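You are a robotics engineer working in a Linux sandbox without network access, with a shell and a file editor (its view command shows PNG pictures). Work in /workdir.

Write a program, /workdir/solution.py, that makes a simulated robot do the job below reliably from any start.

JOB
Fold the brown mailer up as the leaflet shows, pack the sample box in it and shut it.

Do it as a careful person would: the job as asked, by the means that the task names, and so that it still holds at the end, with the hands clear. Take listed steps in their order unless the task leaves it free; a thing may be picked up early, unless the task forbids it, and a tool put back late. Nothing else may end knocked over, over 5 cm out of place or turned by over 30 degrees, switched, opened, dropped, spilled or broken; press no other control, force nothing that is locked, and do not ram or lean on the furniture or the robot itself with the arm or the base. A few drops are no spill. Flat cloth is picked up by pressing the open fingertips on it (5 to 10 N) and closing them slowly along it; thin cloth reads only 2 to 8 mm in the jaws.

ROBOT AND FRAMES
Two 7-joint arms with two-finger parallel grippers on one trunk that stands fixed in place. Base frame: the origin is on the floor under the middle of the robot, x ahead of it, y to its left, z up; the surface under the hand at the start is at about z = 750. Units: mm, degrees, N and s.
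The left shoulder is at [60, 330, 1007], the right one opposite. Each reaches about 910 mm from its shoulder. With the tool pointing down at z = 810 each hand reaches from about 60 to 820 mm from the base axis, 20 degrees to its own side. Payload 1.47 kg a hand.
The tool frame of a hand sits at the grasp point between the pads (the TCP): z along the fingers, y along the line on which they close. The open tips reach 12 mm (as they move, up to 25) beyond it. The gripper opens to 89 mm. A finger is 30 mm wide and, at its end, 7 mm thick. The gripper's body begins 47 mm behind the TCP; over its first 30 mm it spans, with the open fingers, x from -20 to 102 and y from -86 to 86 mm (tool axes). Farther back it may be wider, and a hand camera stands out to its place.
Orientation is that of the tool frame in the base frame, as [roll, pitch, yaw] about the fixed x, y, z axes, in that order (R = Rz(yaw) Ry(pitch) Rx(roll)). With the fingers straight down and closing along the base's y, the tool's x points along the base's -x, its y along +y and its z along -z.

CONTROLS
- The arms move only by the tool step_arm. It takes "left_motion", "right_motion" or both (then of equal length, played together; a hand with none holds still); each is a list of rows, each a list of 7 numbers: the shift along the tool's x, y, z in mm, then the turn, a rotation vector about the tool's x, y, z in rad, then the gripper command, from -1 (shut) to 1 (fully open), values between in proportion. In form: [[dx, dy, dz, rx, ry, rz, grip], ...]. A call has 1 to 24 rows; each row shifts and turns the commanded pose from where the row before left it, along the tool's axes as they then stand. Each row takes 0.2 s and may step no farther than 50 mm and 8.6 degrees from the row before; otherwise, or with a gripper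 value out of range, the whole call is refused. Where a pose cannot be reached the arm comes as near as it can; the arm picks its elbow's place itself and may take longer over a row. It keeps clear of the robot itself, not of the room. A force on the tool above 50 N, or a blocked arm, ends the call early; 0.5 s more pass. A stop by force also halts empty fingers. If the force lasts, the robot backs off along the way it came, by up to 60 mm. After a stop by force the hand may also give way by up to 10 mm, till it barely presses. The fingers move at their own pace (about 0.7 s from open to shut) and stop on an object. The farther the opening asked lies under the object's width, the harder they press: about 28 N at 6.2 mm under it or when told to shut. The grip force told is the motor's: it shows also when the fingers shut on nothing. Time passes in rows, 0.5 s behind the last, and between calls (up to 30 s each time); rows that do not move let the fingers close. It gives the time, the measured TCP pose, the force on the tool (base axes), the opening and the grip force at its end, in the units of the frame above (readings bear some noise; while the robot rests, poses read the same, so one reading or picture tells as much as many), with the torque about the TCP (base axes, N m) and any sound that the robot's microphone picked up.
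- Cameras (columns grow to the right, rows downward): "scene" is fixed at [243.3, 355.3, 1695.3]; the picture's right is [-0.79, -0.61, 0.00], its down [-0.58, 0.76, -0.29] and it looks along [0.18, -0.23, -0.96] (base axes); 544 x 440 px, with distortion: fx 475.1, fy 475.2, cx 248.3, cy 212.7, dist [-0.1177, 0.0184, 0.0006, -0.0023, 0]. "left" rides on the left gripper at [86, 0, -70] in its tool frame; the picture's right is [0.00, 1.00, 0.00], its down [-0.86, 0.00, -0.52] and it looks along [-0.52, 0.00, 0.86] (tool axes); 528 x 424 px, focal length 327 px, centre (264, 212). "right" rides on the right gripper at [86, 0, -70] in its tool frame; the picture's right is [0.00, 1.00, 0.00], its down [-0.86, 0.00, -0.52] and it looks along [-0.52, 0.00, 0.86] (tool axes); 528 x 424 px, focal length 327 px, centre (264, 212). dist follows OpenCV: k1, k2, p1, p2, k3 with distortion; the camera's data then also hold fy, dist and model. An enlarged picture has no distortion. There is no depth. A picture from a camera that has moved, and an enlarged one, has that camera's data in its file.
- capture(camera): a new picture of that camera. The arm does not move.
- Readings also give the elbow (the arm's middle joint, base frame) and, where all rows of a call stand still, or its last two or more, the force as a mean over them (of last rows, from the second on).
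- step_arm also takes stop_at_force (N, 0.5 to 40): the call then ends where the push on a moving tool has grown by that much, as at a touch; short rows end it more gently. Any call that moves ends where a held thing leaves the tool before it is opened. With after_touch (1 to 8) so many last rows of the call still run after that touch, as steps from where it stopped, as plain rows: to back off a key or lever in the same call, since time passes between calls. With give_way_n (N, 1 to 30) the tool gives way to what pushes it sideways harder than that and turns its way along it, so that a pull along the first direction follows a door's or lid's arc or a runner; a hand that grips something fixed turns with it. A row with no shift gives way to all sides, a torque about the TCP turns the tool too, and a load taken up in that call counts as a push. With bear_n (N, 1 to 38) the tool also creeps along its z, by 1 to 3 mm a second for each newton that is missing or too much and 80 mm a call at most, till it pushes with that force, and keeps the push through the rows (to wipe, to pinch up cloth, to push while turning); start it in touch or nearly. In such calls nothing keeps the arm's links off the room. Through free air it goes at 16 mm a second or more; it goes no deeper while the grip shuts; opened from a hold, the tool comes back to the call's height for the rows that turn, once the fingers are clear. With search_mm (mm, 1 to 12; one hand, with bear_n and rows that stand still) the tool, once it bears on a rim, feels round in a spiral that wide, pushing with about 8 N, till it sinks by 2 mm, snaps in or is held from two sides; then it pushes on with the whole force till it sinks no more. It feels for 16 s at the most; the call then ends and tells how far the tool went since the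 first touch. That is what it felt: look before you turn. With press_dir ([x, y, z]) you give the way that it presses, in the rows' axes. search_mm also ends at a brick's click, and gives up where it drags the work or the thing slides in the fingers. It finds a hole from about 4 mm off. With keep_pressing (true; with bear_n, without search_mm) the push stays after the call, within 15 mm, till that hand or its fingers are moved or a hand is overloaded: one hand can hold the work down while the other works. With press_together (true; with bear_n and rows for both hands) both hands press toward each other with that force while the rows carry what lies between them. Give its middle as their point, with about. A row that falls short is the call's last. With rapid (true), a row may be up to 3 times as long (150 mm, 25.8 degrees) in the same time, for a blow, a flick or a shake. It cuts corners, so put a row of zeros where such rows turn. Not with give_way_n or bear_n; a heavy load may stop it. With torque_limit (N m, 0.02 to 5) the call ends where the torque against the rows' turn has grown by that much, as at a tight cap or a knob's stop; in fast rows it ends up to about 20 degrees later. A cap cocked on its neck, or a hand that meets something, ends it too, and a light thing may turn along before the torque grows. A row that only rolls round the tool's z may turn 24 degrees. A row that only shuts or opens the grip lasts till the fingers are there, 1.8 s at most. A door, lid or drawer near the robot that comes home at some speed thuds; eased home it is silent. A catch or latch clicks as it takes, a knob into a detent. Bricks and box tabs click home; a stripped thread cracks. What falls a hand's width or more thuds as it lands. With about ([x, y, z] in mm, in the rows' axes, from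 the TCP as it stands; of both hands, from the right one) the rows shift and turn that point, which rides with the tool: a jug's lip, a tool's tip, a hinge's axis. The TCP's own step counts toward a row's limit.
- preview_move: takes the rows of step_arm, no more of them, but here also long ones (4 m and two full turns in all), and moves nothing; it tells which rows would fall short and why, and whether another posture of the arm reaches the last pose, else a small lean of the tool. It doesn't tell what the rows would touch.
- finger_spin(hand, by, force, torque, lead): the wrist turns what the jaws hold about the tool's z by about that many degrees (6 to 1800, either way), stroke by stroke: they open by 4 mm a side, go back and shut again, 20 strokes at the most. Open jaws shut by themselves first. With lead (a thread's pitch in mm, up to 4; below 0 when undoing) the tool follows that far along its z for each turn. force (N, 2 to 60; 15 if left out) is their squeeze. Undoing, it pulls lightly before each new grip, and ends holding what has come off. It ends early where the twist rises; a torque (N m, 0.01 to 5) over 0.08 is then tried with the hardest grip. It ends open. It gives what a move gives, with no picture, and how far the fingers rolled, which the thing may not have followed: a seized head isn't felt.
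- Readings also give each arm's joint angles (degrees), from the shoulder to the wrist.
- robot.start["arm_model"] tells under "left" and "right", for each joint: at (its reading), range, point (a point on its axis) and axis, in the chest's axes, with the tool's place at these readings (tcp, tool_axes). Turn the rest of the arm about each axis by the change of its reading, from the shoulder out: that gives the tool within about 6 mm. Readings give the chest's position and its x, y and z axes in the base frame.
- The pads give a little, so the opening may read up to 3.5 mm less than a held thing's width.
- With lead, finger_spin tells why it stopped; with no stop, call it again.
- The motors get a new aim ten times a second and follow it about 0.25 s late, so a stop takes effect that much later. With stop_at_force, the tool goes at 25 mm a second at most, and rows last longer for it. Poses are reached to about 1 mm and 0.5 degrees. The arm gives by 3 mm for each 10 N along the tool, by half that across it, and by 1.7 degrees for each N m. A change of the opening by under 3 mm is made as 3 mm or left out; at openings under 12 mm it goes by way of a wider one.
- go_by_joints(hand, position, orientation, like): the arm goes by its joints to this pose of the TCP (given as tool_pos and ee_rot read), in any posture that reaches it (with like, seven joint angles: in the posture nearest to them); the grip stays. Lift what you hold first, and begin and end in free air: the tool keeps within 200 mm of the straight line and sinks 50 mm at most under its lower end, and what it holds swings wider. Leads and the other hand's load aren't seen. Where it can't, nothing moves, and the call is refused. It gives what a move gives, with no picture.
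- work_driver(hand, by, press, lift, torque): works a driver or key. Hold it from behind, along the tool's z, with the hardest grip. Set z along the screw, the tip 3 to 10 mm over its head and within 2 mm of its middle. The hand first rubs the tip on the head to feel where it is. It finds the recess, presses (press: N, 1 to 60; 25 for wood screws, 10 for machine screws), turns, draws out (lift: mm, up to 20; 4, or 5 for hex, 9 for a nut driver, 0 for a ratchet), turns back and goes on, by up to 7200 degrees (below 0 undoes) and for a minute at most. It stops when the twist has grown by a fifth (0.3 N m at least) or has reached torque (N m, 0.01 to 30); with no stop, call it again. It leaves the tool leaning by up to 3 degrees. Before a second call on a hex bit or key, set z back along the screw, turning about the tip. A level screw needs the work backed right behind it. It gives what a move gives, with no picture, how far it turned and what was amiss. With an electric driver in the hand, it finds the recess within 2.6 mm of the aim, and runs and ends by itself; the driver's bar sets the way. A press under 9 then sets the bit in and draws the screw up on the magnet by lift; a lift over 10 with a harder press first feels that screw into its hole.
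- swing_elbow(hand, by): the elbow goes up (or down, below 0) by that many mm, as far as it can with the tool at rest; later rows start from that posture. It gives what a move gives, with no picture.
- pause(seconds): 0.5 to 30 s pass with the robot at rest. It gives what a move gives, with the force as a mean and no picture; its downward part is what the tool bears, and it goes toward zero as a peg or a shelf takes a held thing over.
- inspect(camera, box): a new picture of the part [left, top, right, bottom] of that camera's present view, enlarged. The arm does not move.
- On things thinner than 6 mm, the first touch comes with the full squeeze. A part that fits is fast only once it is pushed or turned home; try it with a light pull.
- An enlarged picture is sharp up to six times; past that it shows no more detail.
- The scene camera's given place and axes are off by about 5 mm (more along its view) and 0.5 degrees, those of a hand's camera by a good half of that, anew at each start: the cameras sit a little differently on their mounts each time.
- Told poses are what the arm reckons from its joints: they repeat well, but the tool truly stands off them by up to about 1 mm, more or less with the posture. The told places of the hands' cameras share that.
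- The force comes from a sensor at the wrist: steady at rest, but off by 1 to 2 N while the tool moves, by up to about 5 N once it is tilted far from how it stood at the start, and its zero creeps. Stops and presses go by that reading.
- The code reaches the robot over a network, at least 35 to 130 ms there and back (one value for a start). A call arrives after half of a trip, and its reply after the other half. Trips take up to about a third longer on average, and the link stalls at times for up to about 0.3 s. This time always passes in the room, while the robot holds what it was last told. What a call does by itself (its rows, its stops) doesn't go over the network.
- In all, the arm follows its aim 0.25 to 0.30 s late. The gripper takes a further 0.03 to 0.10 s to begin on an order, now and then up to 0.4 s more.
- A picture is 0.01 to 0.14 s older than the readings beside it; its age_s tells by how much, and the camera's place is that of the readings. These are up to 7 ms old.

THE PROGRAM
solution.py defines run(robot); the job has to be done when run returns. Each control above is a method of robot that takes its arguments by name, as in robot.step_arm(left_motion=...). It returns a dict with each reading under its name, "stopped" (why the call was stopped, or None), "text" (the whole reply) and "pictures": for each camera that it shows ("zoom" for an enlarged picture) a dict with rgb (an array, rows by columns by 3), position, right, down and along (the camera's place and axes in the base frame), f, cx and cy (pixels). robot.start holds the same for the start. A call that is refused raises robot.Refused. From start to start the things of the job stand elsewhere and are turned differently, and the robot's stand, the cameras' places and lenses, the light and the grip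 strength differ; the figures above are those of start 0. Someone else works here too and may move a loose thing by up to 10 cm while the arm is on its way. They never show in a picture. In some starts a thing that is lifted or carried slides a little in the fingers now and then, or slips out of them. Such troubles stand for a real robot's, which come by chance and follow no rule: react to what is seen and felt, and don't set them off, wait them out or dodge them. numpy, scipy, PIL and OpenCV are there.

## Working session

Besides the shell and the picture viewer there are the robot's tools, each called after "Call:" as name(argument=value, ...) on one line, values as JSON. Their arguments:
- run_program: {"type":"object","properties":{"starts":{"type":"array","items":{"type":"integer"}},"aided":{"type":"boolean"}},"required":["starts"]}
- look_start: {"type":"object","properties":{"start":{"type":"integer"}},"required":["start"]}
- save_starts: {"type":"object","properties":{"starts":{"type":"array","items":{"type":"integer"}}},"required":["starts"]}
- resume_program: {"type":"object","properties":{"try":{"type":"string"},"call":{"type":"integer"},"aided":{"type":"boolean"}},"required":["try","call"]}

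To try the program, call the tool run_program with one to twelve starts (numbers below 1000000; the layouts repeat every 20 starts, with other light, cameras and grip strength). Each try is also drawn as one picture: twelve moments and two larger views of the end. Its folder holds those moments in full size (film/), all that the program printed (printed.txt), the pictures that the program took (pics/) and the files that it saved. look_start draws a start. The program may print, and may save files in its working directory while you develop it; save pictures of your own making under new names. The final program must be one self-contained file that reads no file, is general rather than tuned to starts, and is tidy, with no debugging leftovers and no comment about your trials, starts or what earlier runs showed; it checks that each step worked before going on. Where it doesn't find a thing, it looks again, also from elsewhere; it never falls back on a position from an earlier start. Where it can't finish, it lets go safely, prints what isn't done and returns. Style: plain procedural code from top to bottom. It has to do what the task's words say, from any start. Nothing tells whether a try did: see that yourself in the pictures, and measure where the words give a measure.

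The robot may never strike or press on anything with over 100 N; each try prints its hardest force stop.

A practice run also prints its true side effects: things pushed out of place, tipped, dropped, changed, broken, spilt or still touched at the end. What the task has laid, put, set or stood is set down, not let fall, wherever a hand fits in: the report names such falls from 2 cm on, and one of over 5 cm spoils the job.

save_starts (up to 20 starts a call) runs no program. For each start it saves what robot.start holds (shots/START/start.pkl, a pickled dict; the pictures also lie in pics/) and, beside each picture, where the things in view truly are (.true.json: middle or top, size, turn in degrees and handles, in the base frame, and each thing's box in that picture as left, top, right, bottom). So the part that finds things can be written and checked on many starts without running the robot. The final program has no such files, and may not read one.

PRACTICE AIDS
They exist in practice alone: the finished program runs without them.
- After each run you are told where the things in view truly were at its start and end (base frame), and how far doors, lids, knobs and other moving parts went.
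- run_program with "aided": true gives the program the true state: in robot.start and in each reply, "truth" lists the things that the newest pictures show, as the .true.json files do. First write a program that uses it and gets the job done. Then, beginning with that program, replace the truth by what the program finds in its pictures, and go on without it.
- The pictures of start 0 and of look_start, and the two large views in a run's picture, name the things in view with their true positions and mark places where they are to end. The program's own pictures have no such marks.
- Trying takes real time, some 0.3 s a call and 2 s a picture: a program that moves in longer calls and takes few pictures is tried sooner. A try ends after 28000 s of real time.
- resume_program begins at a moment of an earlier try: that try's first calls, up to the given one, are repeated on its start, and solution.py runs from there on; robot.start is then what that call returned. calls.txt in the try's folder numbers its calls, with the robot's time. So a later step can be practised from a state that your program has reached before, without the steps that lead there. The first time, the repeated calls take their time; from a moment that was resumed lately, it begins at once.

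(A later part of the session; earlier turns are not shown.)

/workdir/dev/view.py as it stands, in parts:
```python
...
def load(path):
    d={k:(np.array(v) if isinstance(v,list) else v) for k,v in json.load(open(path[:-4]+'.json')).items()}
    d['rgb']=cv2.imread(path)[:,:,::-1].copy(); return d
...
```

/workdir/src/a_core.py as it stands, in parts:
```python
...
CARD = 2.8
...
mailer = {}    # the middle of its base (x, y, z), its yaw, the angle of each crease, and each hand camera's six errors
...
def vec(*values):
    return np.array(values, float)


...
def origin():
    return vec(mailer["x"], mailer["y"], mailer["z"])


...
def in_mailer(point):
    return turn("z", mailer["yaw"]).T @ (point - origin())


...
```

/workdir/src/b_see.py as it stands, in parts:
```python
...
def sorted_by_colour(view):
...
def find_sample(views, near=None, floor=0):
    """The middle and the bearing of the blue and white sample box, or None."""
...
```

```bash
cd /workdir; cat src/b_tplace.py src/c_fold.py
```

```text
# ---------------------------------------------------------------- the sample box

def locate_sample():
    for attempt in range(3):
        views = survey(attempt)
        sample = find_sample(views)
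        if sample:
            return sample, views
    raise Trouble("the sample box is not to be found")


def carry_sample(sample, way):
    """Take the sample box up and set it down at the end of a way, given as spots for its underside and bearings."""
    held = lambda point, bearing, opening=44: placed(point + vec(0, 0, 10), leaning(0, 0, bearing), opening)
    at = lambda height, opening: held(vec(*sample[0], mailer["z"] + height), (sample[1] + 20) % 180 - 20, opening)
    path = [held(*station) for station in way]
    travel(-1, at(150, 85), at(0, 85), *path)
    go(-1, at(130, 85), rest=3)
    sample = find_sample([picture(-1)], sample[0])
    if not sample:
        raise Trouble("the sample box has gone")
    go(-1, at(130, 85), at(30, 85))
    if go(-1, at(0, 85), mm=5, rest=1, stop_at_force=6):
        raise Trouble("a finger came down on the sample box")
    go(-1, at(0, 44), mm=2, rest=5)
    for waypoint in [at(15, 44), *path]:
        if not 47 < width(-1) < 55:
            break
        go(-1, waypoint, mm=15, degrees=5, rest=1)
    trace("carried", width(-1))
    if not 47 < width(-1) < 55:
        raise Trouble("the sample box is not in the fingers")
    touch_down(-1, 30)
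    trace("set down", fingertip(-1))
    set_opening(-1, 62)
    go(-1, shifted(-1, (0, 0, 70)), mm=10)


def park_sample():
    """Set the sample box aside, out of the way of the blank and the hands."""
    for _ in range(5):
        sample, views = locate_sample()
        if sample[0][1] < -385:
            return
        free = mapped(views, "table") | (np.linalg.norm(MAP - sample[0], axis=-1) < 85)
        free = cv2.erode(cv2.medianBlur(free.astype(np.uint8), 5), np.ones((39, 33))) > 0
        spots = MAP[free & (MAP[..., 1] < -405)]
        if not len(spots):
            raise Trouble("there is no room to set the sample box aside")
        spot = spots[np.argmin(np.linalg.norm(spots - vec(400, -410), axis=1))]
        try:
            carry_sample(sample, [(vec(*spot, mailer["z"] + 12), 90)])
        except Trouble as trouble:
            recover(trouble)
    raise Trouble("the sample box could not be set aside")


# ---------------------------------------------------------------- bringing the blank in front of the robot

TURNING_POINT = 45                                      # how far behind the base's middle the blank balances
ENDS = {0: 221.7, 90: 212.7, 180: 154.7, 270: 212.7}    # the bearing of each of its four ends -> its distance


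def at_end(end, camera, place, gap=0.0, height=0.0):
    """Both fingers' narrow sides at an end of the blank, when its turning point is at place (x, y, yaw)."""
    outward = vec(cos(place[2] + end), sin(place[2] + end), 0)
    point = vec(*place[:2], mailer["z"] + height) + (ENDS[end] + gap) * outward
    if end % 180:
        point -= TURNING_POINT * vec(cos(place[2]), sin(place[2]), 0)
    return placed(point, leaning(*-2 * outward[:2], place[2] + end + camera), 53, -15 * cos(camera))


def room_ahead(views, right, left):
    """How far ahead the table is clear between these two values of y."""
    white = cv2.morphologyEx(mapped(views, "white").astype(np.uint8), cv2.MORPH_OPEN, np.ones((4, 4))) > 0
    return MAP[white & (MAP[..., 1] > right) & (MAP[..., 1] < left) & (MAP[..., 0] > mailer["x"] + 100), 0].min(initial=1000)


def list_strokes(start, turning_x, goal_x):
    """Ways to slide the blank toward its place, best first: the end for each hand, and the stations."""
    options = []
    for end in ENDS:
        bearing = wrap(start[2] + end)
        for part in (1, 0.6, 0.3) if 25 < bearing < 155 else ():
            yaw = start[2] + part * np.clip(-start[2], 35 - bearing, 145 - bearing)
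            stations = [start, vec(min(start[0], turning_x), *start[1:]), vec(turning_x, 0, yaw), vec(goal_x if abs(yaw) < 5 else turning_x, 0, yaw)]
            options.append((abs(yaw), {1: end, -1: (end + 180) % 360}, stations))
        push = -vec(cos(bearing), sin(bearing), 0)
        gain = push[:2] @ (vec(turning_x, 0) - start[:2])
        if gain > 30:
            options += [(1000 - gain, {side: end}, [start, start + min(gain, 140) * push]) for side in HAND]
    return [option[1:] for option in sorted(options, key=lambda option: option[0])]


def plan_stroke(strokes, table_edge):
    """The first stroke that is within reach: each hand's end and camera bearing, and the blank's places."""
    for ends, stations in strokes:
        places = [first + part * (second - first) for first, second in zip(stations, stations[1:])
                  for part in np.linspace(0, 1, 2 + int(np.linalg.norm((second - first) * (1, 1, 4)) / 5))]
        grips = {}
        for side, end in ends.items():
            costs = {camera: posture_for(side, [overhead(side, path[0]), *path])[0] for camera in (0, 180)
                     for path in [[at_end(end, camera, place, 12) for place in places[::8] + places[-1:]]]}
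            if min(costs.values()) < np.inf and at_end(end, 0, places[0], 12)[0][0] > table_edge - 10:
                grips[side] = end, min(costs, key=costs.get)
        if len(grips) == len(ends):
            return grips, places
    raise Trouble("the hands cannot reach round the blank")


def slide_blank(grips, places):
    """Take the blank lightly between the fingers of both hands, end to end, and slide it along."""
    heights = {}
    for side in sorted(grips, key=lambda side: side * (aim[side][0][1] - at_end(*grips[side], places[0])[0][1])):
        travel(side, *[at_end(*grips[side], place, 12) for place in places[::8] + places[-1:]])
    for side, grip in grips.items():
        go(side, at_end(*grip, places[0], 15, 40))
        go(side, at_end(*grip, places[0], 15, 7), mm=10, rest=1)
        touch_down(side, 16)
        heights[side] = fingertip(side, -15 * cos(grip[1]))[2] - mailer["z"]
    trace("landed", vec(*heights.values()))
    if np.ptp(list(heights.values())) > 2:
        raise Trouble("a finger came down on the blank")
    move = lambda steps, **options: go_together(
        {side: [at_end(*grip, place, gap, heights[side] + lift) for place, gap, lift in steps] for side, grip in grips.items()}, **options)
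    move([(places[0], 15, 0.8)] * 2)
    at_rest = {side: force(side) for side in grips}
    move([(places[0], gap, 0.8) for gap in np.linspace(12, 0, 6)])
    for gap in np.arange(0, -3.6, -0.7):
        move([(places[0], gap, 0.8)] * 2)
        squeeze = np.mean([(force(side) - at_rest[side]) @ vec(cos(places[0][2] + end), sin(places[0][2] + end), 0) for side, (end, _) in grips.items()])
        trace("squeeze", gap, squeeze)
        if squeeze > 1.5:
            break
    move([(place, gap, 3) for place in places + places[-1:] * 2], stop_at_force=10)
    trace("slid", *[fingertip(side, -15 * cos(grip[1]))[2] - mailer["z"] - heights[side] for side, grip in grips.items()])
    move([(places[-1], 6, lift) for lift in (3, 3, 10, 30, 60, 100)])
    mailer["z"] += np.mean(list(heights.values()))


def place_blank():
    """Bring the blank squarely in front of the robot, its lid pointing away."""
    misses = 0
    for _ in range(9):
        views = survey(misses)
        keep(views)
        if not find_blank(views):
            misses += 1
            continue
        compare(0)
        table_edge = MAP[mapped(views, "table").sum(axis=1) > 30, 0, 0].min()
        goal_x = max(min(420, room_ahead(views, -150, 150) - 285), table_edge + 135)
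        turning_x = min(goal_x + TURNING_POINT, room_ahead(views, min(mailer["y"], 0) - 150, max(mailer["y"], 0) + 150) - 240)
        trace("plan", table_edge, goal_x, turning_x, vec(mailer["x"], mailer["y"], mailer["yaw"]))
        if abs(mailer["x"] - goal_x) < 10 and abs(mailer["y"]) < 25 and abs(mailer["yaw"]) < 5:
            return
        start = vec(mailer["x"] + TURNING_POINT * cos(mailer["yaw"]), mailer["y"] + TURNING_POINT * sin(mailer["yaw"]), wrap(mailer["yaw"]))
        try:
            slide_blank(*plan_stroke(list_strokes(start, turning_x, goal_x + TURNING_POINT), table_edge))
        except Trouble as trouble:
            recover(trouble)
    raise Trouble("the blank could not be brought in front of the robot")


# ---------------------------------------------------------------- folding

def edge_pose(flap, lead, lift, out, height, lean):
    """Both fingers' narrow sides at a flap's edge, one of them `lead` ahead of the other and `lift` above it."""
    outward = vec(cos(flap["bearing"]), sin(flap["bearing"]), 0)
    along = np.cross(vec(0, 0, 1), outward)
    span = flap["opening"] + 7
    across = unit(along * np.sqrt(span ** 2 - lead ** 2 - lift ** 2) - outward * lead + vec(0, 0, lift))
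    z = -outward * sin(lean) - vec(0, 0, cos(lean))
    z = unit(z - across * (z @ across))
    x = np.cross(across, z)
    x *= np.sign(x @ vec(cos(flap["camera"]), sin(flap["camera"]), 0))
    point = outward * (flap["hinge"] + out) + along * flap["aside"] + vec(0, 0, flap["table"] + height)
    return on_mailer(point, np.column_stack([x, np.cross(z, x), z]), flap["opening"], -15 * np.sign(x @ outward))


def on_arc(flap, angle, radius, lean, below=0.0):
    """The fingers' tips on a flap's outer face, this far from its crease, when it stands at this angle."""
    out = radius * cos(angle) + CARD / 2 * sin(angle) - below * sin(lean)
    height = radius * sin(angle) + CARD / 2 * (1 - cos(angle)) - below * cos(lean)
    return edge_pose(flap, 0, 0, out, height, lean)


def get_under(side, flap, holder, rest_of_path=()):
    """Get the fingers under a flat flap: one lifts its edge by friction, the other takes it over from lower down."""
    edge, bite = flap["length"], flap["bite"]
    outward = vec(cos(flap["bearing"]), sin(flap["bearing"]), 0)
    flap["table"] = 0.0
    approach(side, [edge_pose(flap, 3, -1, edge + 9, 4, -2), *rest_of_path], up=60)
    touch_down(side)
    hold(-side, *holder)
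    x = -15 * np.sign(aim[side][1][:, 0] @ turn("z", mailer["yaw"]) @ outward)
    flap["table"] = in_mailer(fingertip(side, x))[2] - 0.7
    at_rest = force(side)
    go(side, edge_pose(flap, 3, -1, edge + 1.5 - bite, 0.5, -2), mm=2, rest=2)
    found = in_mailer(fingertip(side, x)) @ outward - 1.2 - flap["hinge"] - edge
    trace("push", flap["table"], found, force(side) - at_rest)
    go(side, edge_pose(flap, 3, 7, edge + 1 - bite, 4.5, -2),
       edge_pose(flap, -2.5, 7, edge + 1 - bite, 4.5, -2),
       edge_pose(flap, -2.5, 0, edge + 1 - bite, 1, -2),
       edge_pose(flap, 0, 0, edge - bite, 1, -2), mm=2, degrees=3, rest=2)
    trace("under", force(side) - at_rest)


def crease_back_wall():
    """Break the back wall's crease by raising the base, so that the lid afterwards stands off the table."""
    flap = dict(bearing=180, hinge=-56.5, length=166.2, aside=50, opening=60, camera=180, bite=6.0)
    get_under(-1, flap, (98, 45, 15, 20))
    for angle, radius in ((4, 161), (8, 162), (15, 163), (25, 165), (35, 166), (45, 166)):
        go(-1, on_arc(flap, angle, radius, -2, min(angle, 10)), mm=8, rest=2)
        trace(angle)
    for angle in (35, 25, 15):
        go(-1, on_arc(flap, angle, 166, -2, 12), mm=8, rest=2)
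        trace(angle)
    go(-1, shifted(-1, (-15, 0, 0)), shifted(-1, (-15, 0, 100)))
    let_go(1)
    trace("creased")


def fold_front_wall():
    flap = dict(bearing=180, hinge=56.5, length=53.2, aside=50, opening=60, camera=180, bite=6.5)
    get_under(-1, flap, (22, 45, 0, 30))
    go(-1, *[on_arc(flap, angle, radius, -2, 6) for angle, radius in ((15, 47), (25, 46), (35, 46), (50, 47), (70, 49))], mm=6, rest=2)
    trace("70")
    go(-1, *[on_arc(flap, angle, 44, 0) for angle in range(90, 141, 10)], mm=8, rest=2)
    insist(-1, on_arc(flap, 155, 44, 0))
    wait(25)
    trace("over")
    go(-1, *[on_arc(flap, angle, 44, 0) for angle in range(150, 79, -10)], mm=8)
    go(-1, shifted(-1, (-10, 0, 0)), shifted(-1, (-10, 0, 100)))
    let_go(1)


def against(point, normal, rotation, opening=0):
    """The fingertips' foremost corner on a face of the mailer, given by a point and its outward normal."""
    local = rotation.T @ normal
    return on_mailer(point, rotation, opening, -15 * np.sign(local[0]), -(opening / 2 + 7) * np.sign(local[1]))


def behind_lid(angle, radius, v, forward, left):
    normal = vec(sin(angle), 0, -cos(angle))
    point = vec(56.5, v, CARD / 2) + radius * vec(cos(angle), 0, sin(angle)) + CARD / 2 * normal
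    return against(point, normal, leaning(forward, left))


def raise_back_wall():
    """Raise the back wall half way, by the lid."""
    if mailer["back wall"] < 10:
        crease_back_wall()
    keys = ((4, 186, -125, 0, -50), (4, 186, -68, 0, -50), (20, 182, -66, 0, -52), (45, 178, -62, 0, -55), (70, 180, -58, 5, -55), (90, 180, -55, 15, -50))
    path = [behind_lid(*key) for key in keys]
    hold(1, -15, 45, -15, 30)
    approach(-1, path, up=60)
    go(-1, *path[1:], mm=15)
    wait(5)
    go(-1, *path[-2:1:-1], behind_lid(20, 182, -135, 0, -52), mm=15)
    trace("raised")
    let_go(1)


def fold_back_wall():
    """Fold the back wall so far over that it springs back to upright."""
    keys = ((14, 184, -135, 0, -52), (14, 184, -66, 0, -52), (45, 178, -62, 0, -55), (70, 180, -58, 5, -55), (90, 180, -55, 15, -50),
            (105, 160, -45, 25, -38), (120, 110, -35, 25, -22), (132, 44, -30, 24, -10), (140, 44, -30, 15, 0), (150, 44, -30, 15, 0))
    path = [behind_lid(*key) for key in keys]
    hold(1, 0, 180, 0, 15)
    approach(-1, path, up=60)
    go(-1, *path[1:-1], mm=15)
    insist(-1, path[-1])
    wait(25)
    trace("held")
    go(-1, *path[-2:2:-1], behind_lid(65, 190, -120, 5, -55), mm=15)
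    let_go(1)


def behind_ear(side, end, angle, radius, forward, outward, hinge=(57.5, 94.5, 6)):
    """Shut fingers, low down, on the outer face of an ear (end: -1 front, 1 back) that is folded by this angle."""
    normal = vec(end * cos(angle), side * sin(angle), 0)
    point = vec(hinge[0] * end, hinge[1] * side, 0) + radius * vec(-end * sin(angle), side * cos(angle), 0) + CARD / 2 * normal
    position, rotation, opening = against(point, normal, leaning(forward, side * outward))
    lowest = min((position + rotation @ vec(x, y, tip(0)))[2] for x in (-15, 15) for y in (-7, 7))
    return position + vec(0, 0, mailer["z"] + hinge[2] - lowest), rotation, opening


def fold_ear(side, end):
    if end > 0:
        keys = ((-45, 45, 0, 42), (0, 40, 0, 40), (50, 40, -12, 35), (75, 40, -20, 25), (90, 40, -24, 18), (125, 40, -22, 8), (162, 42, -22, 0))
    else:
        keys = ((-45, 42, -5, 10), (0, 40, -5, 10), (45, 42, -5, 10), (75, 48, 0, 10), (105, 28, 0, 5), (125, 33, 0, 0), (140, 40, 0, 0), (162, 42, 2, 0))
    path = [behind_ear(side, end, *key) for key in keys]
    clear = path[0][0] + turn("z", mailer["yaw"]) @ vec(25 * end, 0, 0), *path[0][1:]
    approach(side, [clear, *path], back=110)
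    go(side, *path, mm=8, rest=2)
    trace("ear in")
    wait(10)
    go(side, *path[-2:2:-1], mm=8)
    go(side, drawn_back(path[3], 110), mm=20)


def fold_ears(side):
    hold(-side, 0, -180 * side, 0, 15)
    if mailer[HAND[side] + " back ear"] < 60:
        fold_ear(side, 1)
    fold_ear(side, -1)
    let_go(-side)


def before_lid(angle):
    normal = vec(-sin(angle), 0, cos(angle))
    return against(vec(56.5, -40, CARD / 2) + 185 * vec(cos(angle), 0, sin(angle)) + CARD / 2 * normal, normal, leaning(-25, -10))


def set_walls():
    """Ease the front wall upright, and the back wall to just short of it, so that the sides pass the ears and the wings."""
    back = mailer["back wall"]
    hold(1, 0, 180, 0, 15)
    for start, end in ([on_mailer((u, -40, 35), leaning(0, 0), 0, -15) for u in (-85, -56)],
                       (behind_lid(back - 8, 185, -40, 0, -10), behind_lid(88, 185, -40, 0, -10)) if back < 87.5 else (before_lid(back + 8), before_lid(88))):
        approach(-1, [start, end], up=50)
        go(-1, end, mm=6, rest=3)
        trace("nudge")
        go(-1, start, mm=6)
    let_go(1)
    mailer["front wall"] = 90


def over_side(side, angle, radius, lean):
    """Shut fingers on the inner wall, bent over the upright outer wall by this angle."""
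    normal = vec(0, side * cos(angle), sin(angle))
    point = vec(-20, 96 * side, 57) + radius * vec(0, -side * sin(angle), cos(angle)) + 3 * normal
    return against(point + vec(7, 0, 0), normal + vec(-1e-3, 0, 0), leaning(0, side * lean, -90 * side))


def astride(side, v, z, lean, opening):
    """Open fingers across a side wall, the outer one's tip at (v, z)."""
    return on_mailer((-18, side * v, z), leaning(0, side * lean), opening, 0, side * opening / 2)


def raise_side(side):
    flap = dict(bearing=90 * side, hinge=98, length=114.7, aside=0, opening=53, camera=-90 * side, bite=4.0)
    flap["table"] = 0
    get_under(side, flap, (-32, -15 * side, -3, 20), [on_arc(flap, 30, 113, 38), over_side(side, 30, 48, 30), over_side(side, 110, 36, 32)])
    for key in ((4, 111, 0, 7), (8, 112, 15, 10), (15, 113, 30, 12), (30, 113, 38, 15), (50, 100, 38, 0)):
        go(side, on_arc(flap, *key[:2], *key[2:]), mm=5, degrees=4)
    flap.update(opening=0, aside=20 * side)
    for key in ((65, 85, 35), (80, 80, 30), (92, 85, 30)):
        go(side, on_arc(flap, *key), mm=8)
    go(side, *[over_side(side, *key) for key in ((5, 46, 30), (30, 48, 30), (55, 48, 30), (70, 24, 32), (90, 34, 32), (110, 36, 32))], mm=8, rest=2)
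    trace("prefold")
    wait(15)
    go(side, *[over_side(side, *key) for key in ((90, 34, 32), (70, 24, 32), (55, 48, 30), (30, 48, 30), (0, 48, 30))], mm=8)
    go(side, shifted(side, (0, 50 * side, 10)), mm=8)
    trace("raised")


def roll_side(side):
    """Turn the inner wall down over the ears, lifting it at the end so that its tabs pass over the base."""
    keys = ((128, 25, 55, 85), (100, 32, 55, 80), (100, 35, 45, 60), (100, 32, 30, 48), (100, 25, 15, 42), (100, 14, 5, 36), (100, 8, 0, 30))
    path = [astride(side, *key) for key in keys]
    approach(side, path, back=70)
    go(side, *path[1:], mm=5, degrees=4, rest=2)
    trace("rolled", width(side))
    go(side, astride(side, 100, 12, 0, 24), astride(side, 99.5, 24, 0, 12), mm=1.5)


def press_tabs(side):
    """Pinch the double wall and bear down on it, which starts the tabs into their slots; then press them home."""
    go(side, astride(side, 95, 24, 0, 0), mm=1.5, rest=3)
    trace("pinched", width(side))
    go(side, astride(side, 95, 18, 0, 0), mm=1, rest=2)
    go(side, astride(side, 110, 18, 0, 30), rest=3)
    trace("open")
    top = lambda z: on_mailer((-18, 94.7 * side, z), leaning(0, 0), 0)
    go(side, astride(side, 110, 70, 0, 30), mm=15)
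    go(side, top(70), rest=3)
    go(side, top(59), mm=4)
    go(side, top(47), mm=1, rest=2)
    trace("top")
    go(side, top(70), mm=4)


def close_side(side):
    """Raise a side, roll it over the ears and lock it, till the tabs are heard to click."""
    heard = sounds.count("click")
    if mailer[HAND[side] + " outer wall"] < 80:
        raise_side(side)
    else:
        hold(-side, -32, -15 * side, -3, 20)
    roll_side(side)
    press_tabs(side)
    if sounds.count("click") > heard:
        locked.add(side)
    let_go(-side)
```

```bash
cd /workdir; cat src/d_lid.py src/e_main.py dev/aid.py; cat dev/l dev/ll dev/at dev/show.py dev/off.py
```

```text
# ---------------------------------------------------------------- the lid

LID_HINGE = vec(57.5, 0, 54.9)
LID = 109.5


def fold_wing(side):
    hold(-side, -27, -18 * side, -7, 16)
    keys = ((-30, 36, 5, 42), (0, 34, 0, 42), (50, 36, -12, 35), (75, 38, -20, 30), (90, 38, -24, 28), (125, 38, -24, 25), (160, 39, -24, 22), (172, 39, -24, 22))
    path = [behind_ear(side, 1, *key, hinge=(59, 87, 102 if key[0] > 80 else 92)) for key in keys]
    approach(side, path, back=90)
    go(side, *path[1:], mm=8, rest=2)
    trace("wing in")
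    wait(25)
    go(side, *path[-2:2:-1], mm=4)
    go(side, drawn_back(path[3], 90), mm=20)
    let_go(-side)


def forward(angle):
    """The direction that leans from upright toward the mailer's front by this angle."""
    return vec(-sin(angle), 0, cos(angle))


def crosswise(lean):
    """A tool that leans toward the mailer's front and closes along its depth."""
    z, x = -forward(lean), vec(0, 1, 0)
    return np.column_stack([x, np.cross(z, x), z])


def on_tuck_flap(lid, flap, opening, radius=18):
    point = LID_HINGE + LID * forward(lid) + radius * forward(lid + flap)
    return on_mailer(point, crosswise(lid + flap), opening)


def fold_tuck_flap():
    """Fold the tuck flap over and bend the lid back, out of the sample box's way."""
    hold(1, -56.5, 45, 0, 45, 20, 54.6)
    arc = [on_tuck_flap(-2 - 68 * part, 110 * part, 0) for part in np.linspace(0, 1, 8)]
    approach(-1, [on_tuck_flap(-2, 0, 60), *arc], back=45)
    set_opening(-1, 0)
    trace("pinched", width(-1))
    go(-1, *arc, mm=6, rest=2)
    wait(10)
    go(-1, on_tuck_flap(-55, 88, 0), on_tuck_flap(-40, 65, 0), mm=6)
    set_opening(-1, 40)
    go(-1, on_tuck_flap(-40, 65, 40, 90), mm=15)
    let_go(1)


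def pack_sample():
    sample, _ = locate_sample()
    frame = turn("z", mailer["yaw"])
    way = [(origin() + frame @ vec(*spot), mailer["yaw"] + 90) for spot in ((-20, -230, 105), (-20, 0, 105), (-3, 0, 70), (-3, 0, CARD + 12))]
    carry_sample(sample, way)


def on_lid(lid, lean, opening, back=20):
    """The rear finger's tip on the lid, this far from the tuck flap."""
    point = LID_HINGE + (LID - back) * forward(lid) + CARD / 2 * forward(lid - 90)
    if lid < 0:
        point = LID_HINGE + LID * forward(lid) + vec(CARD / 2, 0, -back)
    return on_mailer(point, crosswise(lean), opening, 0, opening / 2)


def astride_lid(lid, flap, radius=30):
    """The rear finger on the lid, the front one on the tuck flap."""
    span = -20 * forward(lid) + CARD / 2 * forward(lid - 90) - radius * forward(lid + flap) - CARD / 2 * forward(lid + flap - 90)
    return on_lid(lid, np.degrees(np.arctan2(span[2], span[0])), np.linalg.norm(span))


def closing_path():
    return [on_lid(-52, 0, 80, -8), on_lid(-36, 0, 80, 13), on_lid(-18, 0, 80, 16), on_lid(0, 0, 80), on_lid(20, 0, 80), on_lid(38, -5, 80, 17),
            on_lid(54, -10, 80, 16), on_lid(54, -10, 44, 16), astride_lid(54, 75), astride_lid(54, 95), astride_lid(55, 114), astride_lid(63, 114), astride_lid(71, 112),
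            on_lid(73, 30, 46), on_lid(80, 20, 52)]


def shut_lid():
    hold(1, -10, 95, 0, 50, 16, 56.3, 24)
    trace("held")
    path = closing_path()
    approach(-1, path, up=70)
    for pose in path:
        go(-1, pose, mm=6, degrees=5, rest=2)
        trace("close", width(-1))
    let_go(1)
    for lid in (85, 88, 90, 92, 94):
        go(-1, on_lid(lid, 10, 52), mm=2, rest=2)
        trace(lid)
    wait(20)
    go(-1, shifted(-1, (0, 0, 20)), mm=2)
    trace("off")
    go(-1, shifted(-1, (0, 0, 80)))


# ---------------------------------------------------------------- the job

def achieve(what, step, expected, done, tries=3):
    """Do a step and look at the result, till it is done. The creases should then stand at the expected angles."""
    for _ in range(tries):
        if done():
            return
        trace("STEP", what)
        try:
            step()
        except Trouble as trouble:
            recover(trouble)
        look(expected)
    if not done():
        raise Trouble(f"could not {what}")


def fold_tray():
    achieve("raise the back wall", raise_back_wall, {"back wall": 38}, lambda: mailer["back wall"] > 24)
    achieve("fold the front wall up", fold_front_wall, {"back wall": 38, "front wall": 90, "left front ear": -26, "right front ear": -26},
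            lambda: mailer["front wall"] > 75)
    achieve("fold the back wall up", fold_back_wall, {"back wall": 94, "left back ear": -36, "right back ear": -36, "front wall": 88},
            lambda: mailer["back wall"] > 86 or mailer["left back ear"] > 60)
    for side, hand in HAND.items():
        ears = {hand + " back ear": 96, hand + " front ear": 96}
        achieve(f"fold the {hand} ears in", lambda: fold_ears(side), {"back wall": 88, **ears}, lambda: min(mailer[name] for name in ears) > 60)
    mailer["front wall"] = min(mailer["front wall"], 85)
    if mailer["left outer wall"] < 45:
        achieve("set the walls upright", set_walls, {"back wall": 88}, lambda: mailer["front wall"] > 85 and 85.5 < mailer["back wall"] < 89.5)
    for side, hand in HAND.items():
        rolled = {hand + " outer wall": 90, hand + " wall top": 90, hand + " inner wall": 90}
        achieve(f"lock the {hand} side", lambda: close_side(side), {"back wall": 88, **rolled},
                lambda: mailer[hand + " outer wall"] > 80 and side in locked)


def fold_lid():
    for side, hand in HAND.items():
        achieve(f"fold the {hand} wing in", lambda: fold_wing(side), {hand + " wing": 100, "lid": 0}, lambda: mailer[hand + " wing"] > 84)
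    achieve("fold the tuck flap over", fold_tuck_flap, {"lid": -36, "tuck flap": 62}, lambda: mailer["tuck flap"] > 45 and mailer["lid"] < -20)
import builtins
np.set_printoptions(precision=1,suppress=True,linewidth=200)
TRUTH={}
SHORT={'front wall':'F','back wall':'B','lid':'Lid','tuck flap':'T'}
for s_,c_ in (('left','l'),('right','r')):
    for n_,k_ in (('outer wall','O'),('wall top','W'),('inner wall','I'),('front ear','FE'),('back ear','BE'),('wing','G')): SHORT[s_+' '+n_]=c_+k_
FRESH=[]
_noted=noted
def noted(reply):
    if reply.get('truth'):
        FRESH[:]=[t['name'].replace('brown mailer ','').replace('lid wing','wing') for t in reply['truth']]
        for t in reply['truth']: TRUTH[t['name'].replace('brown mailer ','').replace('lid wing','wing')]=t
    for l in reply.get('text','').split('\n'):
        if l and not l.startswith(('time_s','left_','right_','chest','left joints allow','right joints allow','stopped','stops so far','taken','picture','truth','scene','left','right','zoom')): log('   ~',l[:150])
    if 'left_joint angles' in reply:
        with open('joints.txt','a') as f: builtins.print(reply['time_s'],*[' '.join('%.0f'%x for x in reply[h+k])+' |' for h in ('left','right') for k in ('_tool_pos','_joint angles','_elbow')],file=f)
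    return _noted(reply)
def log(*a):
    with open('log.txt','a') as f: builtins.print(*[round(float(x),1) if isinstance(x,(float,np.floating)) else x for x in a],file=f)
SHOW=set()
def trace(*a):
    if a[0]=='stop':
        if 'as much as was asked' not in str(a[1]): log('  !',str(a[1])[:170])
        return
    t=TRUTH.get('brown mailer'); s=''
    if t:
        d=in_mailer(vec(*t['centre']))
        s=f"d{d[0]:.0f},{d[1]:.0f},{d[2]-1:.0f},{wrap(t['yaw']+90-mailer['yaw']):.0f}{' tilt%d'%t['tilt'] if t['tilt'] else ''}|"+' '.join(f"{v}={TRUTH[k]['now']:.0f}" for k,v in SHORT.items() if k in FRESH and abs(TRUTH[k]['now'])>=1 and (not SHOW or v in SHOW))
    f=' '.join(HAND[h][0].upper()+','.join('%.1f'%x for x in force(h)) for h in (1,-1) if np.linalg.norm(force(h))>.8)
    log('%.0fs'%last['time_s'],*a,s+'|'+f)
def true_pose():
    t=TRUTH['brown mailer']; mailer.update(x=t['centre'][0],y=t['centre'][1],z=750,yaw=wrap(t['yaw']+90)); mailer.update({k:TRUTH[k]['now'] for k in PANELS if k in TRUTH})
def snap(cam): return noted(robot.capture(camera=cam))['pictures'][cam]
def begin(r):
    global robot
    robot=r; noted(r.start); mailer.update(dict.fromkeys(PANELS,0.0),x=420,y=0,z=750,yaw=0)
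    import pickle; arm_model.update(r.start.get('arm_model') or pickle.load(open('/workdir/shots/10/start.pkl','rb'))['arm_model'])
    if 'left_tool_pos' not in r.start: wait(.5)
    for s in (1,-1): aim[s]=(*measured(s), 0 if width(s)<2 else width(s))
KEPT=[0]
def keep(views,expected=None):
    import pickle
    KEPT[0]+=1
    with open('look%02d.pkl'%KEPT[0],'wb') as f: pickle.dump(dict(views=[{k:v for k,v in w.items() if k in('rgb','position','right','down','along','f','cx','cy','side')} for w in views],expected=expected,mailer=dict(mailer),truth=dict(TRUTH),fresh=list(FRESH),time=last['time_s']),f)
def restore(run):
    import pickle,glob
    S=[pickle.load(open(f,'rb')) for f in sorted(glob.glob(f'/workdir/runs/{run}*/state*.pkl'))]
    S=[x for x in S if x[0]<=last['time_s']+1]; mailer.update(S[-1][1]); log('restored',S[-1][0],last['time_s'])
    for s in (1,-1): aim[s]=(*aim[s][:2],88)
    locked.update(S[-1][2] if len(S[-1])>2 else ())
    with open('state00.pkl','wb') as f: pickle.dump(S[-1],f)
def compare(count):
    import pickle
    with open('state%02d.pkl'%KEPT[0],'wb') as f: pickle.dump((last['time_s'],dict(mailer),set(locked)),f)
    t=TRUTH.get('brown mailer'); s=''
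    if t:
        d=in_mailer(vec(*t['centre'])); s=f"d{d[0]:.1f},{d[1]:.1f},{d[2]-1:.1f},{wrap(t['yaw']+90-mailer['yaw']):.1f} "
    log('%.0fs look%02d'%(last['time_s'],KEPT[0]),count,s+' '.join(f"{v}={mailer[k]:.0f}"+(f"/{TRUTH[k]['now']:.0f}" if k in FRESH else '') for k,v in SHORT.items() if abs(mailer[k])>2.5 or k in FRESH and abs(TRUTH[k]['now'])>2.5))
#!/bin/bash
cd /workdir; d=$(ls -d runs/* | tail -1); echo $d; tail -5 $d/printed.txt | cut -c1-200; grep -v "stopped: stopped in row.*as much as was asked" $d/log.txt | cut -c1-${1:-200}
#!/bin/bash
# logs of all starts of the latest run
cd /workdir; n=$(ls -d runs/* | tail -1 | sed 's/_start.*//'); for d in ${n}_start*; do echo "== $d"; tail -3 $d/printed.txt | cut -c1-160; grep -v "^   ~ [^h]\|${2:-zzzz}" $d/log.txt | cut -c1-${1:-170}; done
#!/usr/bin/env python
# usage: dev/at RUN  -> call number of each look
import sys,glob,pickle
d=sorted(glob.glob('/workdir/runs/'+sys.argv[1]+'*'))[0]
C=[l.split() for l in open(d+'/calls.txt') if l[0].isdigit()]
print(d,*[f"{f[-6:-4]}:{max([0]+[int(c[0]) for c in C if float(c[1])<=pickle.load(open(f,'rb'))[0]+.05])}" for f in sorted(glob.glob(d+'/state*.pkl'))])
# usage: python dev/show.py RUN look... : crops with overlay of the fitted state
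import sys
exec(open('/workdir/dev/off.py').read())
d=sorted(glob.glob('/workdir/runs/'+sys.argv[1]+'*'))[0]; ims=[]
for n in sys.argv[2:]:
    raw=n.endswith('r'); n=int(n.rstrip('r'))
    L=pickle.load(open(f'{d}/look{n:02d}.pkl','rb')); mailer.update(pickle.load(open(f'{d}/state{n:02d}.pkl','rb'))[1])
    for v in L['views']:
        v=sorted_by_colour(v); px=project(v,corners(mailer),mailer); c=np.clip((px.min(0)+px.max(0))/2,(170,140),(358,284)).astype(int)
        im=cv2.resize(v['rgb'][:,:,::-1],None,fx=2,fy=2,interpolation=cv2.INTER_CUBIC) if raw else overlay(v,2)
        ims.append(im[2*c[1]-280:2*c[1]+280,2*c[0]-340:2*c[0]+340])
while len(ims)%2: ims.append(ims[0]*0)
cv2.imwrite('/tmp/v.png',np.vstack([np.hstack(ims[i:i+2]) for i in range(0,len(ims),2)]))
# offline access to the sources
import glob,pickle,time
for f in sorted(glob.glob('/workdir/src/*.py')): exec(open(f).read())
np.set_printoptions(precision=1,suppress=True,linewidth=200)
_d=pickle.load(open('/workdir/shots/10/start.pkl','rb')); last.update(_d); arm_model.update(_d['arm_model'])
def trace(*a): pass
def report(side,path,tag=''):
    t=time.time(); c,q=posture_for(side,[overhead(side, path[0]),*path])
    if q is None: print(tag,'NONE'); return
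    T=[q]
    for p in split(overhead(side, path[0]),path,40,10): T.append(solve(side,T[-1],p,8))
    T=np.array(T); print(tag,'cost %.0f'%c,'min',T.min(0).round().astype(int),'max',T.max(0).round().astype(int),'%.1fs'%(time.time()-t))
import sys; sys.path.insert(0,'/workdir/dev'); import coll
def local():
    mailer.update(x=0,y=0,z=0,yaw=0)
def chk(p,ang,lim=5,skip=()): return coll.check(p[:2],p[2],ang,lim=lim,skip=skip)
def gap(a,b): return round(coll.between(a[:2],a[2],b[:2],b[2]))
mailer.update(dict.fromkeys(PANELS,0.0),x=420,y=0,z=750,yaw=0)
def truth_of(i):
    import json
    T={}
    for c in ('scene','left','right'):
        t=json.load(open(f'/workdir/shots/{i}/pics/000_{c}.true.json')); t=t if isinstance(t,list) else t['things']
        T.update({x['name']:x for x in t})
    return T
def overlay(view,scale=1):
    im=cv2.resize(view['rgb'][:,:,::-1],None,fx=scale,fy=scale,interpolation=cv2.INTER_CUBIC); px=project(view,corners(mailer),mailer)
    for rim in silhouette(view,px)[1]: cv2.polylines(im,[np.round(((px[rim]+.5)*scale-.5)*16).astype(np.int32)],True,(255,0,255),1,cv2.LINE_AA,4)
    return im
def keep(*a): pass
def compare(*a): pass
```

```bash
cd /workdir; cp -r src bak/src_057; dev/at 057; dev/l 150 | tail -60; python - <<'E'
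exec(open('/workdir/dev/off.py').read())
d=sorted(glob.glob('/workdir/runs/057*'))[0]
for f in sorted(glob.glob(d+'/look*.pkl')):
    L=pickle.load(open(f,'rb')); mailer.update(L['mailer']); V=[sorted_by_colour(v) for v in L['views']]
    s=find_sample(V,origin()[:2],CARD)
    print(f[-10:],L['expected'] and list(L['expected']), s and (in_mailer(vec(*s[0],750)),s[1]), [in_mailer(vec(*t['centre'])) for k,t in L['truth'].items() if 'sample' in k and 'centre' in t])
E
```

```text
/workdir/runs/057_start10 00:309 01:339 02:402 03:460 04:490 05:518 06:548 07:577 08:626
770s prefold d2,1,-1,-0|F=90 B=88 lO=91 lW=94 lI=10 lFE=98 lBE=96 rFE=98 rBE=94|L0.4,-1.3,1.7 R-0.1,-0.1,23.5
  ! stopped in row 10 (left hand): the held thing left the tool; the commanded pose is now the measured one
798s raised d2,1,-1,-0|F=90 B=88 lO=52 lW=56 lI=2 lFE=98 lBE=95 rFE=98 rBE=94|L-0.4,-1.7,-0.4 R-1.2,-1.7,24.1
  ! stopped in row 24 (left hand): the held thing left the tool; the commanded pose is now the measured one
822s rolled 28.9 d2,1,-1,-0|F=90 B=88 lO=90 lW=98 lI=57 lFE=94 lBE=92 rFE=98 rBE=94|L-0.5,0.8,-1.2 R-1.7,-2.4,26.5
832s pinched 9.2 d2,1,-1,-0|F=90 B=87 lO=90 lW=70 lI=110 lFE=90 lBE=90 rFE=98 rBE=94|L-1.8,1.7,-7.9 R-1.6,-2.8,26.7
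837s open d2,1,-1,-0|F=90 B=87 lO=90 lW=76 lI=103 lFE=90 lBE=90 rFE=98 rBE=94|L-1.0,-0.6,-0.8 R-1.4,-2.5,26.5
   ~ heard: click, click
845s top d2,1,-1,-0|F=90 B=88 lO=90 lW=89 lI=91 lFE=90 lBE=90 rFE=98 rBE=94|L-4.7,3.4,17.8 R-0.8,-2.2,26.1
861s look02 464 d1.2,0.2,-0.5,-0.2 F=90 B=88 lO=90/90 lW=91/88 lI=90/91 lFE=96/90 lBE=93/90 rFE=96/98 rBE=96/94
861s STEP lock the right side d1,0,-1,-0|lO=90 lW=88 lI=91 lFE=90 lBE=90 rFE=98 rBE=94|L-0.0,-1.9,-0.2 R1.1,0.3,-0.6
893s push 0.1 -1.0 [-0.3 -4.5  1.1] d1,0,-1,-0|F=90 B=88 lO=90 lW=88 lI=91 lFE=90 lBE=90 rFE=98 rBE=94|L-1.9,0.2,26.1 R-0.3,-4.8,1.3
896s under [ 0.6 -5.1  0. ] d1,0,-1,-0|F=90 B=88 lO=90 lW=88 lI=91 lFE=90 lBE=90 rO=2 rW=2 rI=1 rFE=98 rBE=94|L-2.0,0.3,26.1 R0.6,-5.5,0.3
912s prefold d2,0,-1,-0|F=90 B=88 lO=90 lW=88 lI=91 lFE=90 lBE=90 rO=91 rW=94 rI=10 rFE=98 rBE=96|L-1.7,0.0,26.1 R1.1,-0.3,1.9
  ! stopped in row 9 (right hand): the held thing left the tool; the commanded pose is now the measured one
940s raised d2,-1,-1,-0|F=90 B=88 lO=90 lW=88 lI=91 lFE=90 lBE=90 rW=56 rI=2 rFE=98 rBE=94|L-0.7,-1.8,21.5
957s rolled 30.0 d2,0,-1,-0|F=90 B=88 lO=90 lW=88 lI=91 lFE=90 lBE=90 rO=90 rW=99 rI=55 rFE=94 rBE=93|L-0.7,-1.8,21.6 R0.1,0.3,2.1
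967s pinched 9.2 d2,0,-1,-0|F=90 B=88 lO=90 lW=88 lI=91 lFE=90 lBE=90 rO=90 rW=69 rI=111 rFE=90 rBE=90|L-0.8,-1.4,21.9 R1.3,-0.1,-3.8
971s open d2,0,-1,-0|F=90 B=88 lO=90 lW=88 lI=91 lFE=90 lBE=90 rO=90 rW=76 rI=103 rFE=90 rBE=90|L-0.7,-1.4,21.8
   ~ heard: click, click
979s top d2,0,-1,-0|F=90 B=89 lO=90 lW=88 lI=91 lFE=90 lBE=90 rO=90 rW=90 rI=91 rFE=90 rBE=90|L-0.1,-1.5,21.3 R-4.4,-5.4,20.7
995s look03 445 d1.7,0.4,-0.5,-0.2 F=90 B=89 lO=90/90 lW=91/88 lI=90/91 lFE=96/90 lBE=93/90 rO=90/90 rW=91/88 rI=90/91 rFE=96/90 rBE=96
995s STEP fold the left wing in d2,0,-1,-0|lO=90 lW=88 lI=91 lFE=90 lBE=90 rO=90 rW=88 rI=91 rFE=90|L0.3,-1.8,-0.3 R0.9,0.1,-0.7
1029s wing in d2,0,-1,-0|F=90 B=88 Lid=-5 lO=90 lW=88 lI=91 lBE=90 lG=160 rO=90 rW=88 rI=91 rFE=90|L-1.7,-1.0,-1.4 R0.3,0.8,23.6
1075s look04 456 d1.6,-0.1,-0.5,-0.1 F=90 B=89 lO=90/90 lW=91/88 lI=90/91 lFE=96/90 lBE=93/90 lG=97/96 rO=90/90 rW=91/88 rI=90/91 rFE=96/90 rBE=96
1075s STEP fold the right wing in d2,-0,-1,-0|Lid=-2 lO=90 lW=88 lI=91 lFE=90 lBE=90 lG=96 rO=90 rW=88 rI=91 rFE=90|L0.3,-1.5,-0.3 R0.8,0.1,-0.7
1108s wing in d2,-0,-1,-0|F=90 B=89 Lid=-5 lO=90 lW=88 lI=91 lFE=90 lBE=90 rO=90 rW=88 rI=91 rG=159|L-1.3,0.7,24.2 R-1.6,-1.1,0.5
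1154s look05 472 d1.2,0.3,-0.5,-0.3 F=90 B=89 lO=90/90 lW=91/88 lI=90/91 lFE=96/90 lBE=93/90 lG=97/96 rO=90/90 rW=91/88 rI=90/91 rFE=96/90 rBE=96 rG=9
1154s STEP fold the tuck flap over d1,0,-1,-0|Lid=-2 lO=90 lW=88 lI=91 lFE=90 lBE=90 lG=96 rO=90 rW=88 rI=91 rFE=90 rG=95|L0.7,-1.4,-0.3 R1.1,0.2,-0.8
1179s pinched 2.7 d1,0,0,-0|F=91 B=89 Lid=-1 lO=90 lW=88 lI=91 lFE=90 lBE=90 lG=96 rW=88 rFE=90 rG=95|L-0.6,0.3,21.1 R0.4,-0.6,0.6
1216s look06 482 d1.2,0.4,-0.5,0.5 F=90 B=89 Lid=-35/-36 T=63/62 lO=90/90 lW=91/88 lI=90/91 lFE=96/90 lBE=93/90 lG=97/96 rO=90/90 rW=91/88 rI=90/91 rF
1222s samples [(232.0, array([ 376., -408.]), 90.0)] d1,0,-1,0|Lid=-36 T=62 lO=90 lW=88 lI=91 lFE=90 lBE=90 lG=96 rO=90 rW=88 rI=91 rFE=90 rG=95|
1228s samples [(228.0, array([ 376., -406.]), 90.0)] d1,0,-1,0|Lid=-36 T=62 lO=90 lW=88 lI=91 lFE=90 lBE=90 lG=96 rO=90 rW=88 rI=91 rFE=90 rG=95|
1246s carried 51.3 d1,0,-1,0|F=90 B=90 Lid=-36 lO=90 lW=88 lI=91 lFE=90 lBE=90 rO=90 rW=88 rI=91 rFE=90 rG=95|L0.5,-0.5,-0.7
1254s set down [419.6  -3.  760.9] d1,0,-1,0|F=90 B=90 Lid=-36 lO=90 lW=88 lI=91 lFE=90 lBE=90 rO=90 rW=88 rI=91 rFE=90 rG=95|L0.5,-0.4,-0.6
1266s look07 467 d1.3,0.2,-0.5,0.5 F=90 B=89 Lid=-35/-36 T=63/62 lO=90/90 lW=91/88 lI=90/91 lFE=96/90 lBE=93/90 lG=97/96 rO=90/90 rW=91/88 rI=90/91 rF
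1280s held d1,0,-1,0|F=90 B=90 Lid=-36 T=62 lO=90 lW=88 lI=91 lFE=90 lBE=90 lG=96 rW=88 rI=91 rFE=90|L-1.0,0.7,12.1 R0.8,0.1,-0.5
1290s close 79.9 d1,0,-1,0|F=90 B=90 Lid=-36 T=62 lO=90 lW=88 lI=91 lFE=90 lBE=90 lG=96 rW=88 rI=91 rG=95|L0.8,-1.0,11.8
1292s close 79.9 d1,0,-1,0|F=90 B=90 Lid=-36 T=62 lO=90 lW=88 lI=91 lFE=90 lBE=90 lG=96 rW=88 rI=91 rG=95|L0.8,-1.1,11.8
1294s close 79.9 d1,0,-1,0|F=90 B=91 Lid=-19 T=62 lO=90 lW=88 lI=91 lFE=90 lBE=90 lG=96 rW=88 rI=91 rG=95|L0.9,-1.1,11.7 R0.7,-0.7,0.4
1296s close 79.9 d1,0,-1,0|F=90 B=91 Lid=-3 T=62 lO=90 lW=88 lI=91 lFE=90 lBE=90 lG=96 rW=88 rI=91 rG=95|L0.8,-1.0,11.8 R0.9,-0.8,0.6
1299s close 79.9 d1,0,-1,-1|F=90 B=91 Lid=17 T=62 lO=90 lW=88 lI=91 lFE=90 lBE=90 lG=96 rW=88 rI=91 rG=95|L0.9,-1.0,11.8 R1.3,-0.5,0.3
1301s close 80.5 d1,0,-1,-1|F=90 B=91 Lid=35 T=62 lO=90 lW=88 lI=91 lFE=90 lBE=90 lG=96 rW=88 rFE=90 rG=95|L0.9,-1.1,11.8 R2.0,-0.8,0.4
1302s close 80.5 d1,0,-1,-1|F=90 B=91 Lid=51 T=62 lO=90 lW=88 lI=91 lFE=90 lBE=90 lG=96 rW=88 rFE=90 rG=95|L0.9,-1.2,11.7 R1.5,0.7,1.7
1304s close 44.3 d1,0,-1,-1|F=90 B=91 Lid=51 T=62 lO=90 lW=88 lI=91 lFE=90 lBE=90 lG=96 rW=88 rFE=90 rG=95|L0.8,-1.1,11.8 R0.5,0.1,1.8
1306s close 41.6 d1,0,-1,-1|F=90 B=91 Lid=52 T=76 lO=90 lW=88 lI=91 lFE=90 lBE=90 lG=96 rW=88 rFE=90 rG=95|L0.8,-0.8,11.7 R-0.6,-1.6,2.5
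1308s close 36.7 d1,0,-1,-1|F=90 B=91 Lid=53 T=93 lO=90 lW=88 lI=91 lFE=90 lBE=90 lG=96 rW=88 rFE=90 rG=95|L0.9,-1.2,11.6 R-2.4,-2.6,3.3
  ! stopped in row 5 (right hand): the held thing left the tool; the commanded pose is now the measured one
1314s close 30.5 d1,0,-1,-1|F=90 Lid=54 T=107 lO=90 lW=88 lI=91 lFE=90 lBE=90 lG=96 rW=88 rI=91 rFE=90 rG=95|L0.7,-0.3,13.6 R-3.2,-2.3,3.6
1316s close 30.0 d1,0,-1,-1|F=90 Lid=63 T=112 lO=90 lW=88 lI=91 lFE=90 lBE=90 lG=96 rW=88 rI=91 rFE=90 rG=95|L0.8,-0.4,13.7 R-4.3,-2.7,4.0
1317s close 30.8 d1,0,-1,-1|F=90 Lid=70 T=111 lO=90 lW=88 lI=91 lFE=90 lBE=90 lG=96 rW=88 rI=91 rFE=90 rG=95|L0.8,-0.5,13.7 R-3.0,-2.3,3.1
1319s close 46.7 d1,0,-1,-1|F=89 Lid=70 T=101 lO=90 lW=88 lI=91 lFE=90 lBE=90 lG=96 rW=88 rI=91 rFE=90 rG=95|L0.8,-0.4,13.7 R-0.3,-2.9,4.1
1321s close 52.4 d1,0,-1,-1|F=89 Lid=78 T=99 lO=90 lW=88 lI=91 lFE=90 lBE=90 lG=96 rW=88 rI=91 rFE=90 rG=95|L0.8,-0.5,13.8 R0.8,-0.6,3.2
1325s 85 d1,0,-1,-1|F=89 Lid=83 T=96 lO=90 lW=88 lI=91 lFE=90 lG=96 rO=90 rW=88 rI=91 rFE=90 rG=95|L1.3,-1.6,-0.4 R-0.0,-1.1,3.0
1327s 88 d1,0,-1,-1|F=89 Lid=86 T=93 lO=90 lW=88 lI=91 lFE=90 lG=96 rO=90 rW=88 rI=91 rFE=90 rG=95|L1.3,-1.5,-0.4 R-0.6,-0.7,2.6
1328s 90 d1,0,-1,-1|F=89 Lid=88 T=91 lO=90 lW=88 lI=91 lFE=90 lG=96 rO=90 rW=88 rI=91 rFE=90 rG=95|L1.3,-1.5,-0.4 R-0.4,-0.8,2.9
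1329s 92 d1,0,-1,-1|F=89 Lid=90 T=89 lO=90 lW=88 lI=91 lFE=90 lG=96 rO=90 rW=88 rI=91 rFE=90 rG=95|L1.3,-1.5,-0.4 R-0.1,-0.6,2.4
1331s 94 d1,0,-1,-1|F=89 Lid=91 T=88 lO=90 lW=88 lI=91 lFE=90 lG=96 rO=90 rW=88 rI=91 rFE=90 rG=95|L1.2,-1.5,-0.4 R-1.0,-1.4,4.9
1354s off d1,0,-1,-1|F=89 Lid=91 T=88 lO=90 lW=88 lI=91 lFE=90 lG=96 rO=90 rW=88 rI=91 rFE=90 rG=95|L1.1,-1.4,-0.3 R-0.2,-0.7,0.6
1367s look08 392 d1.4,0.3,-0.5,-0.5 F=90/89 B=89 Lid=123/91 T=90/88 lO=90/90 lW=91/88 lI=90/91 lFE=96/90 lBE=93/90 lG=97/96 rO=90/90 rW=91/88 rI=90/91
look01.pkl ['back wall'] None [array([ -54. , -400.3,   12.5])]
look02.pkl ['back wall', 'left outer wall', 'left wall top', 'left inner wall'] None [array([ -53.7, -400.1,   12.5])]
look03.pkl ['back wall', 'right outer wall', 'right wall top', 'right inner wall'] None [array([ -53.3, -400.8,   12.5])]
look04.pkl ['left wing', 'lid'] None [array([ -53.8, -400.5,   12.5])]
look05.pkl ['right wing', 'lid'] None [array([ -53.2, -400.1,   12.5])]
look06.pkl ['lid', 'tuck flap'] None [array([ -54.6, -399.6,   12.5])]
look07.pkl {} (array([-0.6,  7.4, -0.5]), 90.0) [array([-2.8,  2.5, 15.5])]
look08.pkl ['lid', 'tuck flap'] None [array([-1.6,  1.3, 15.5])]
```

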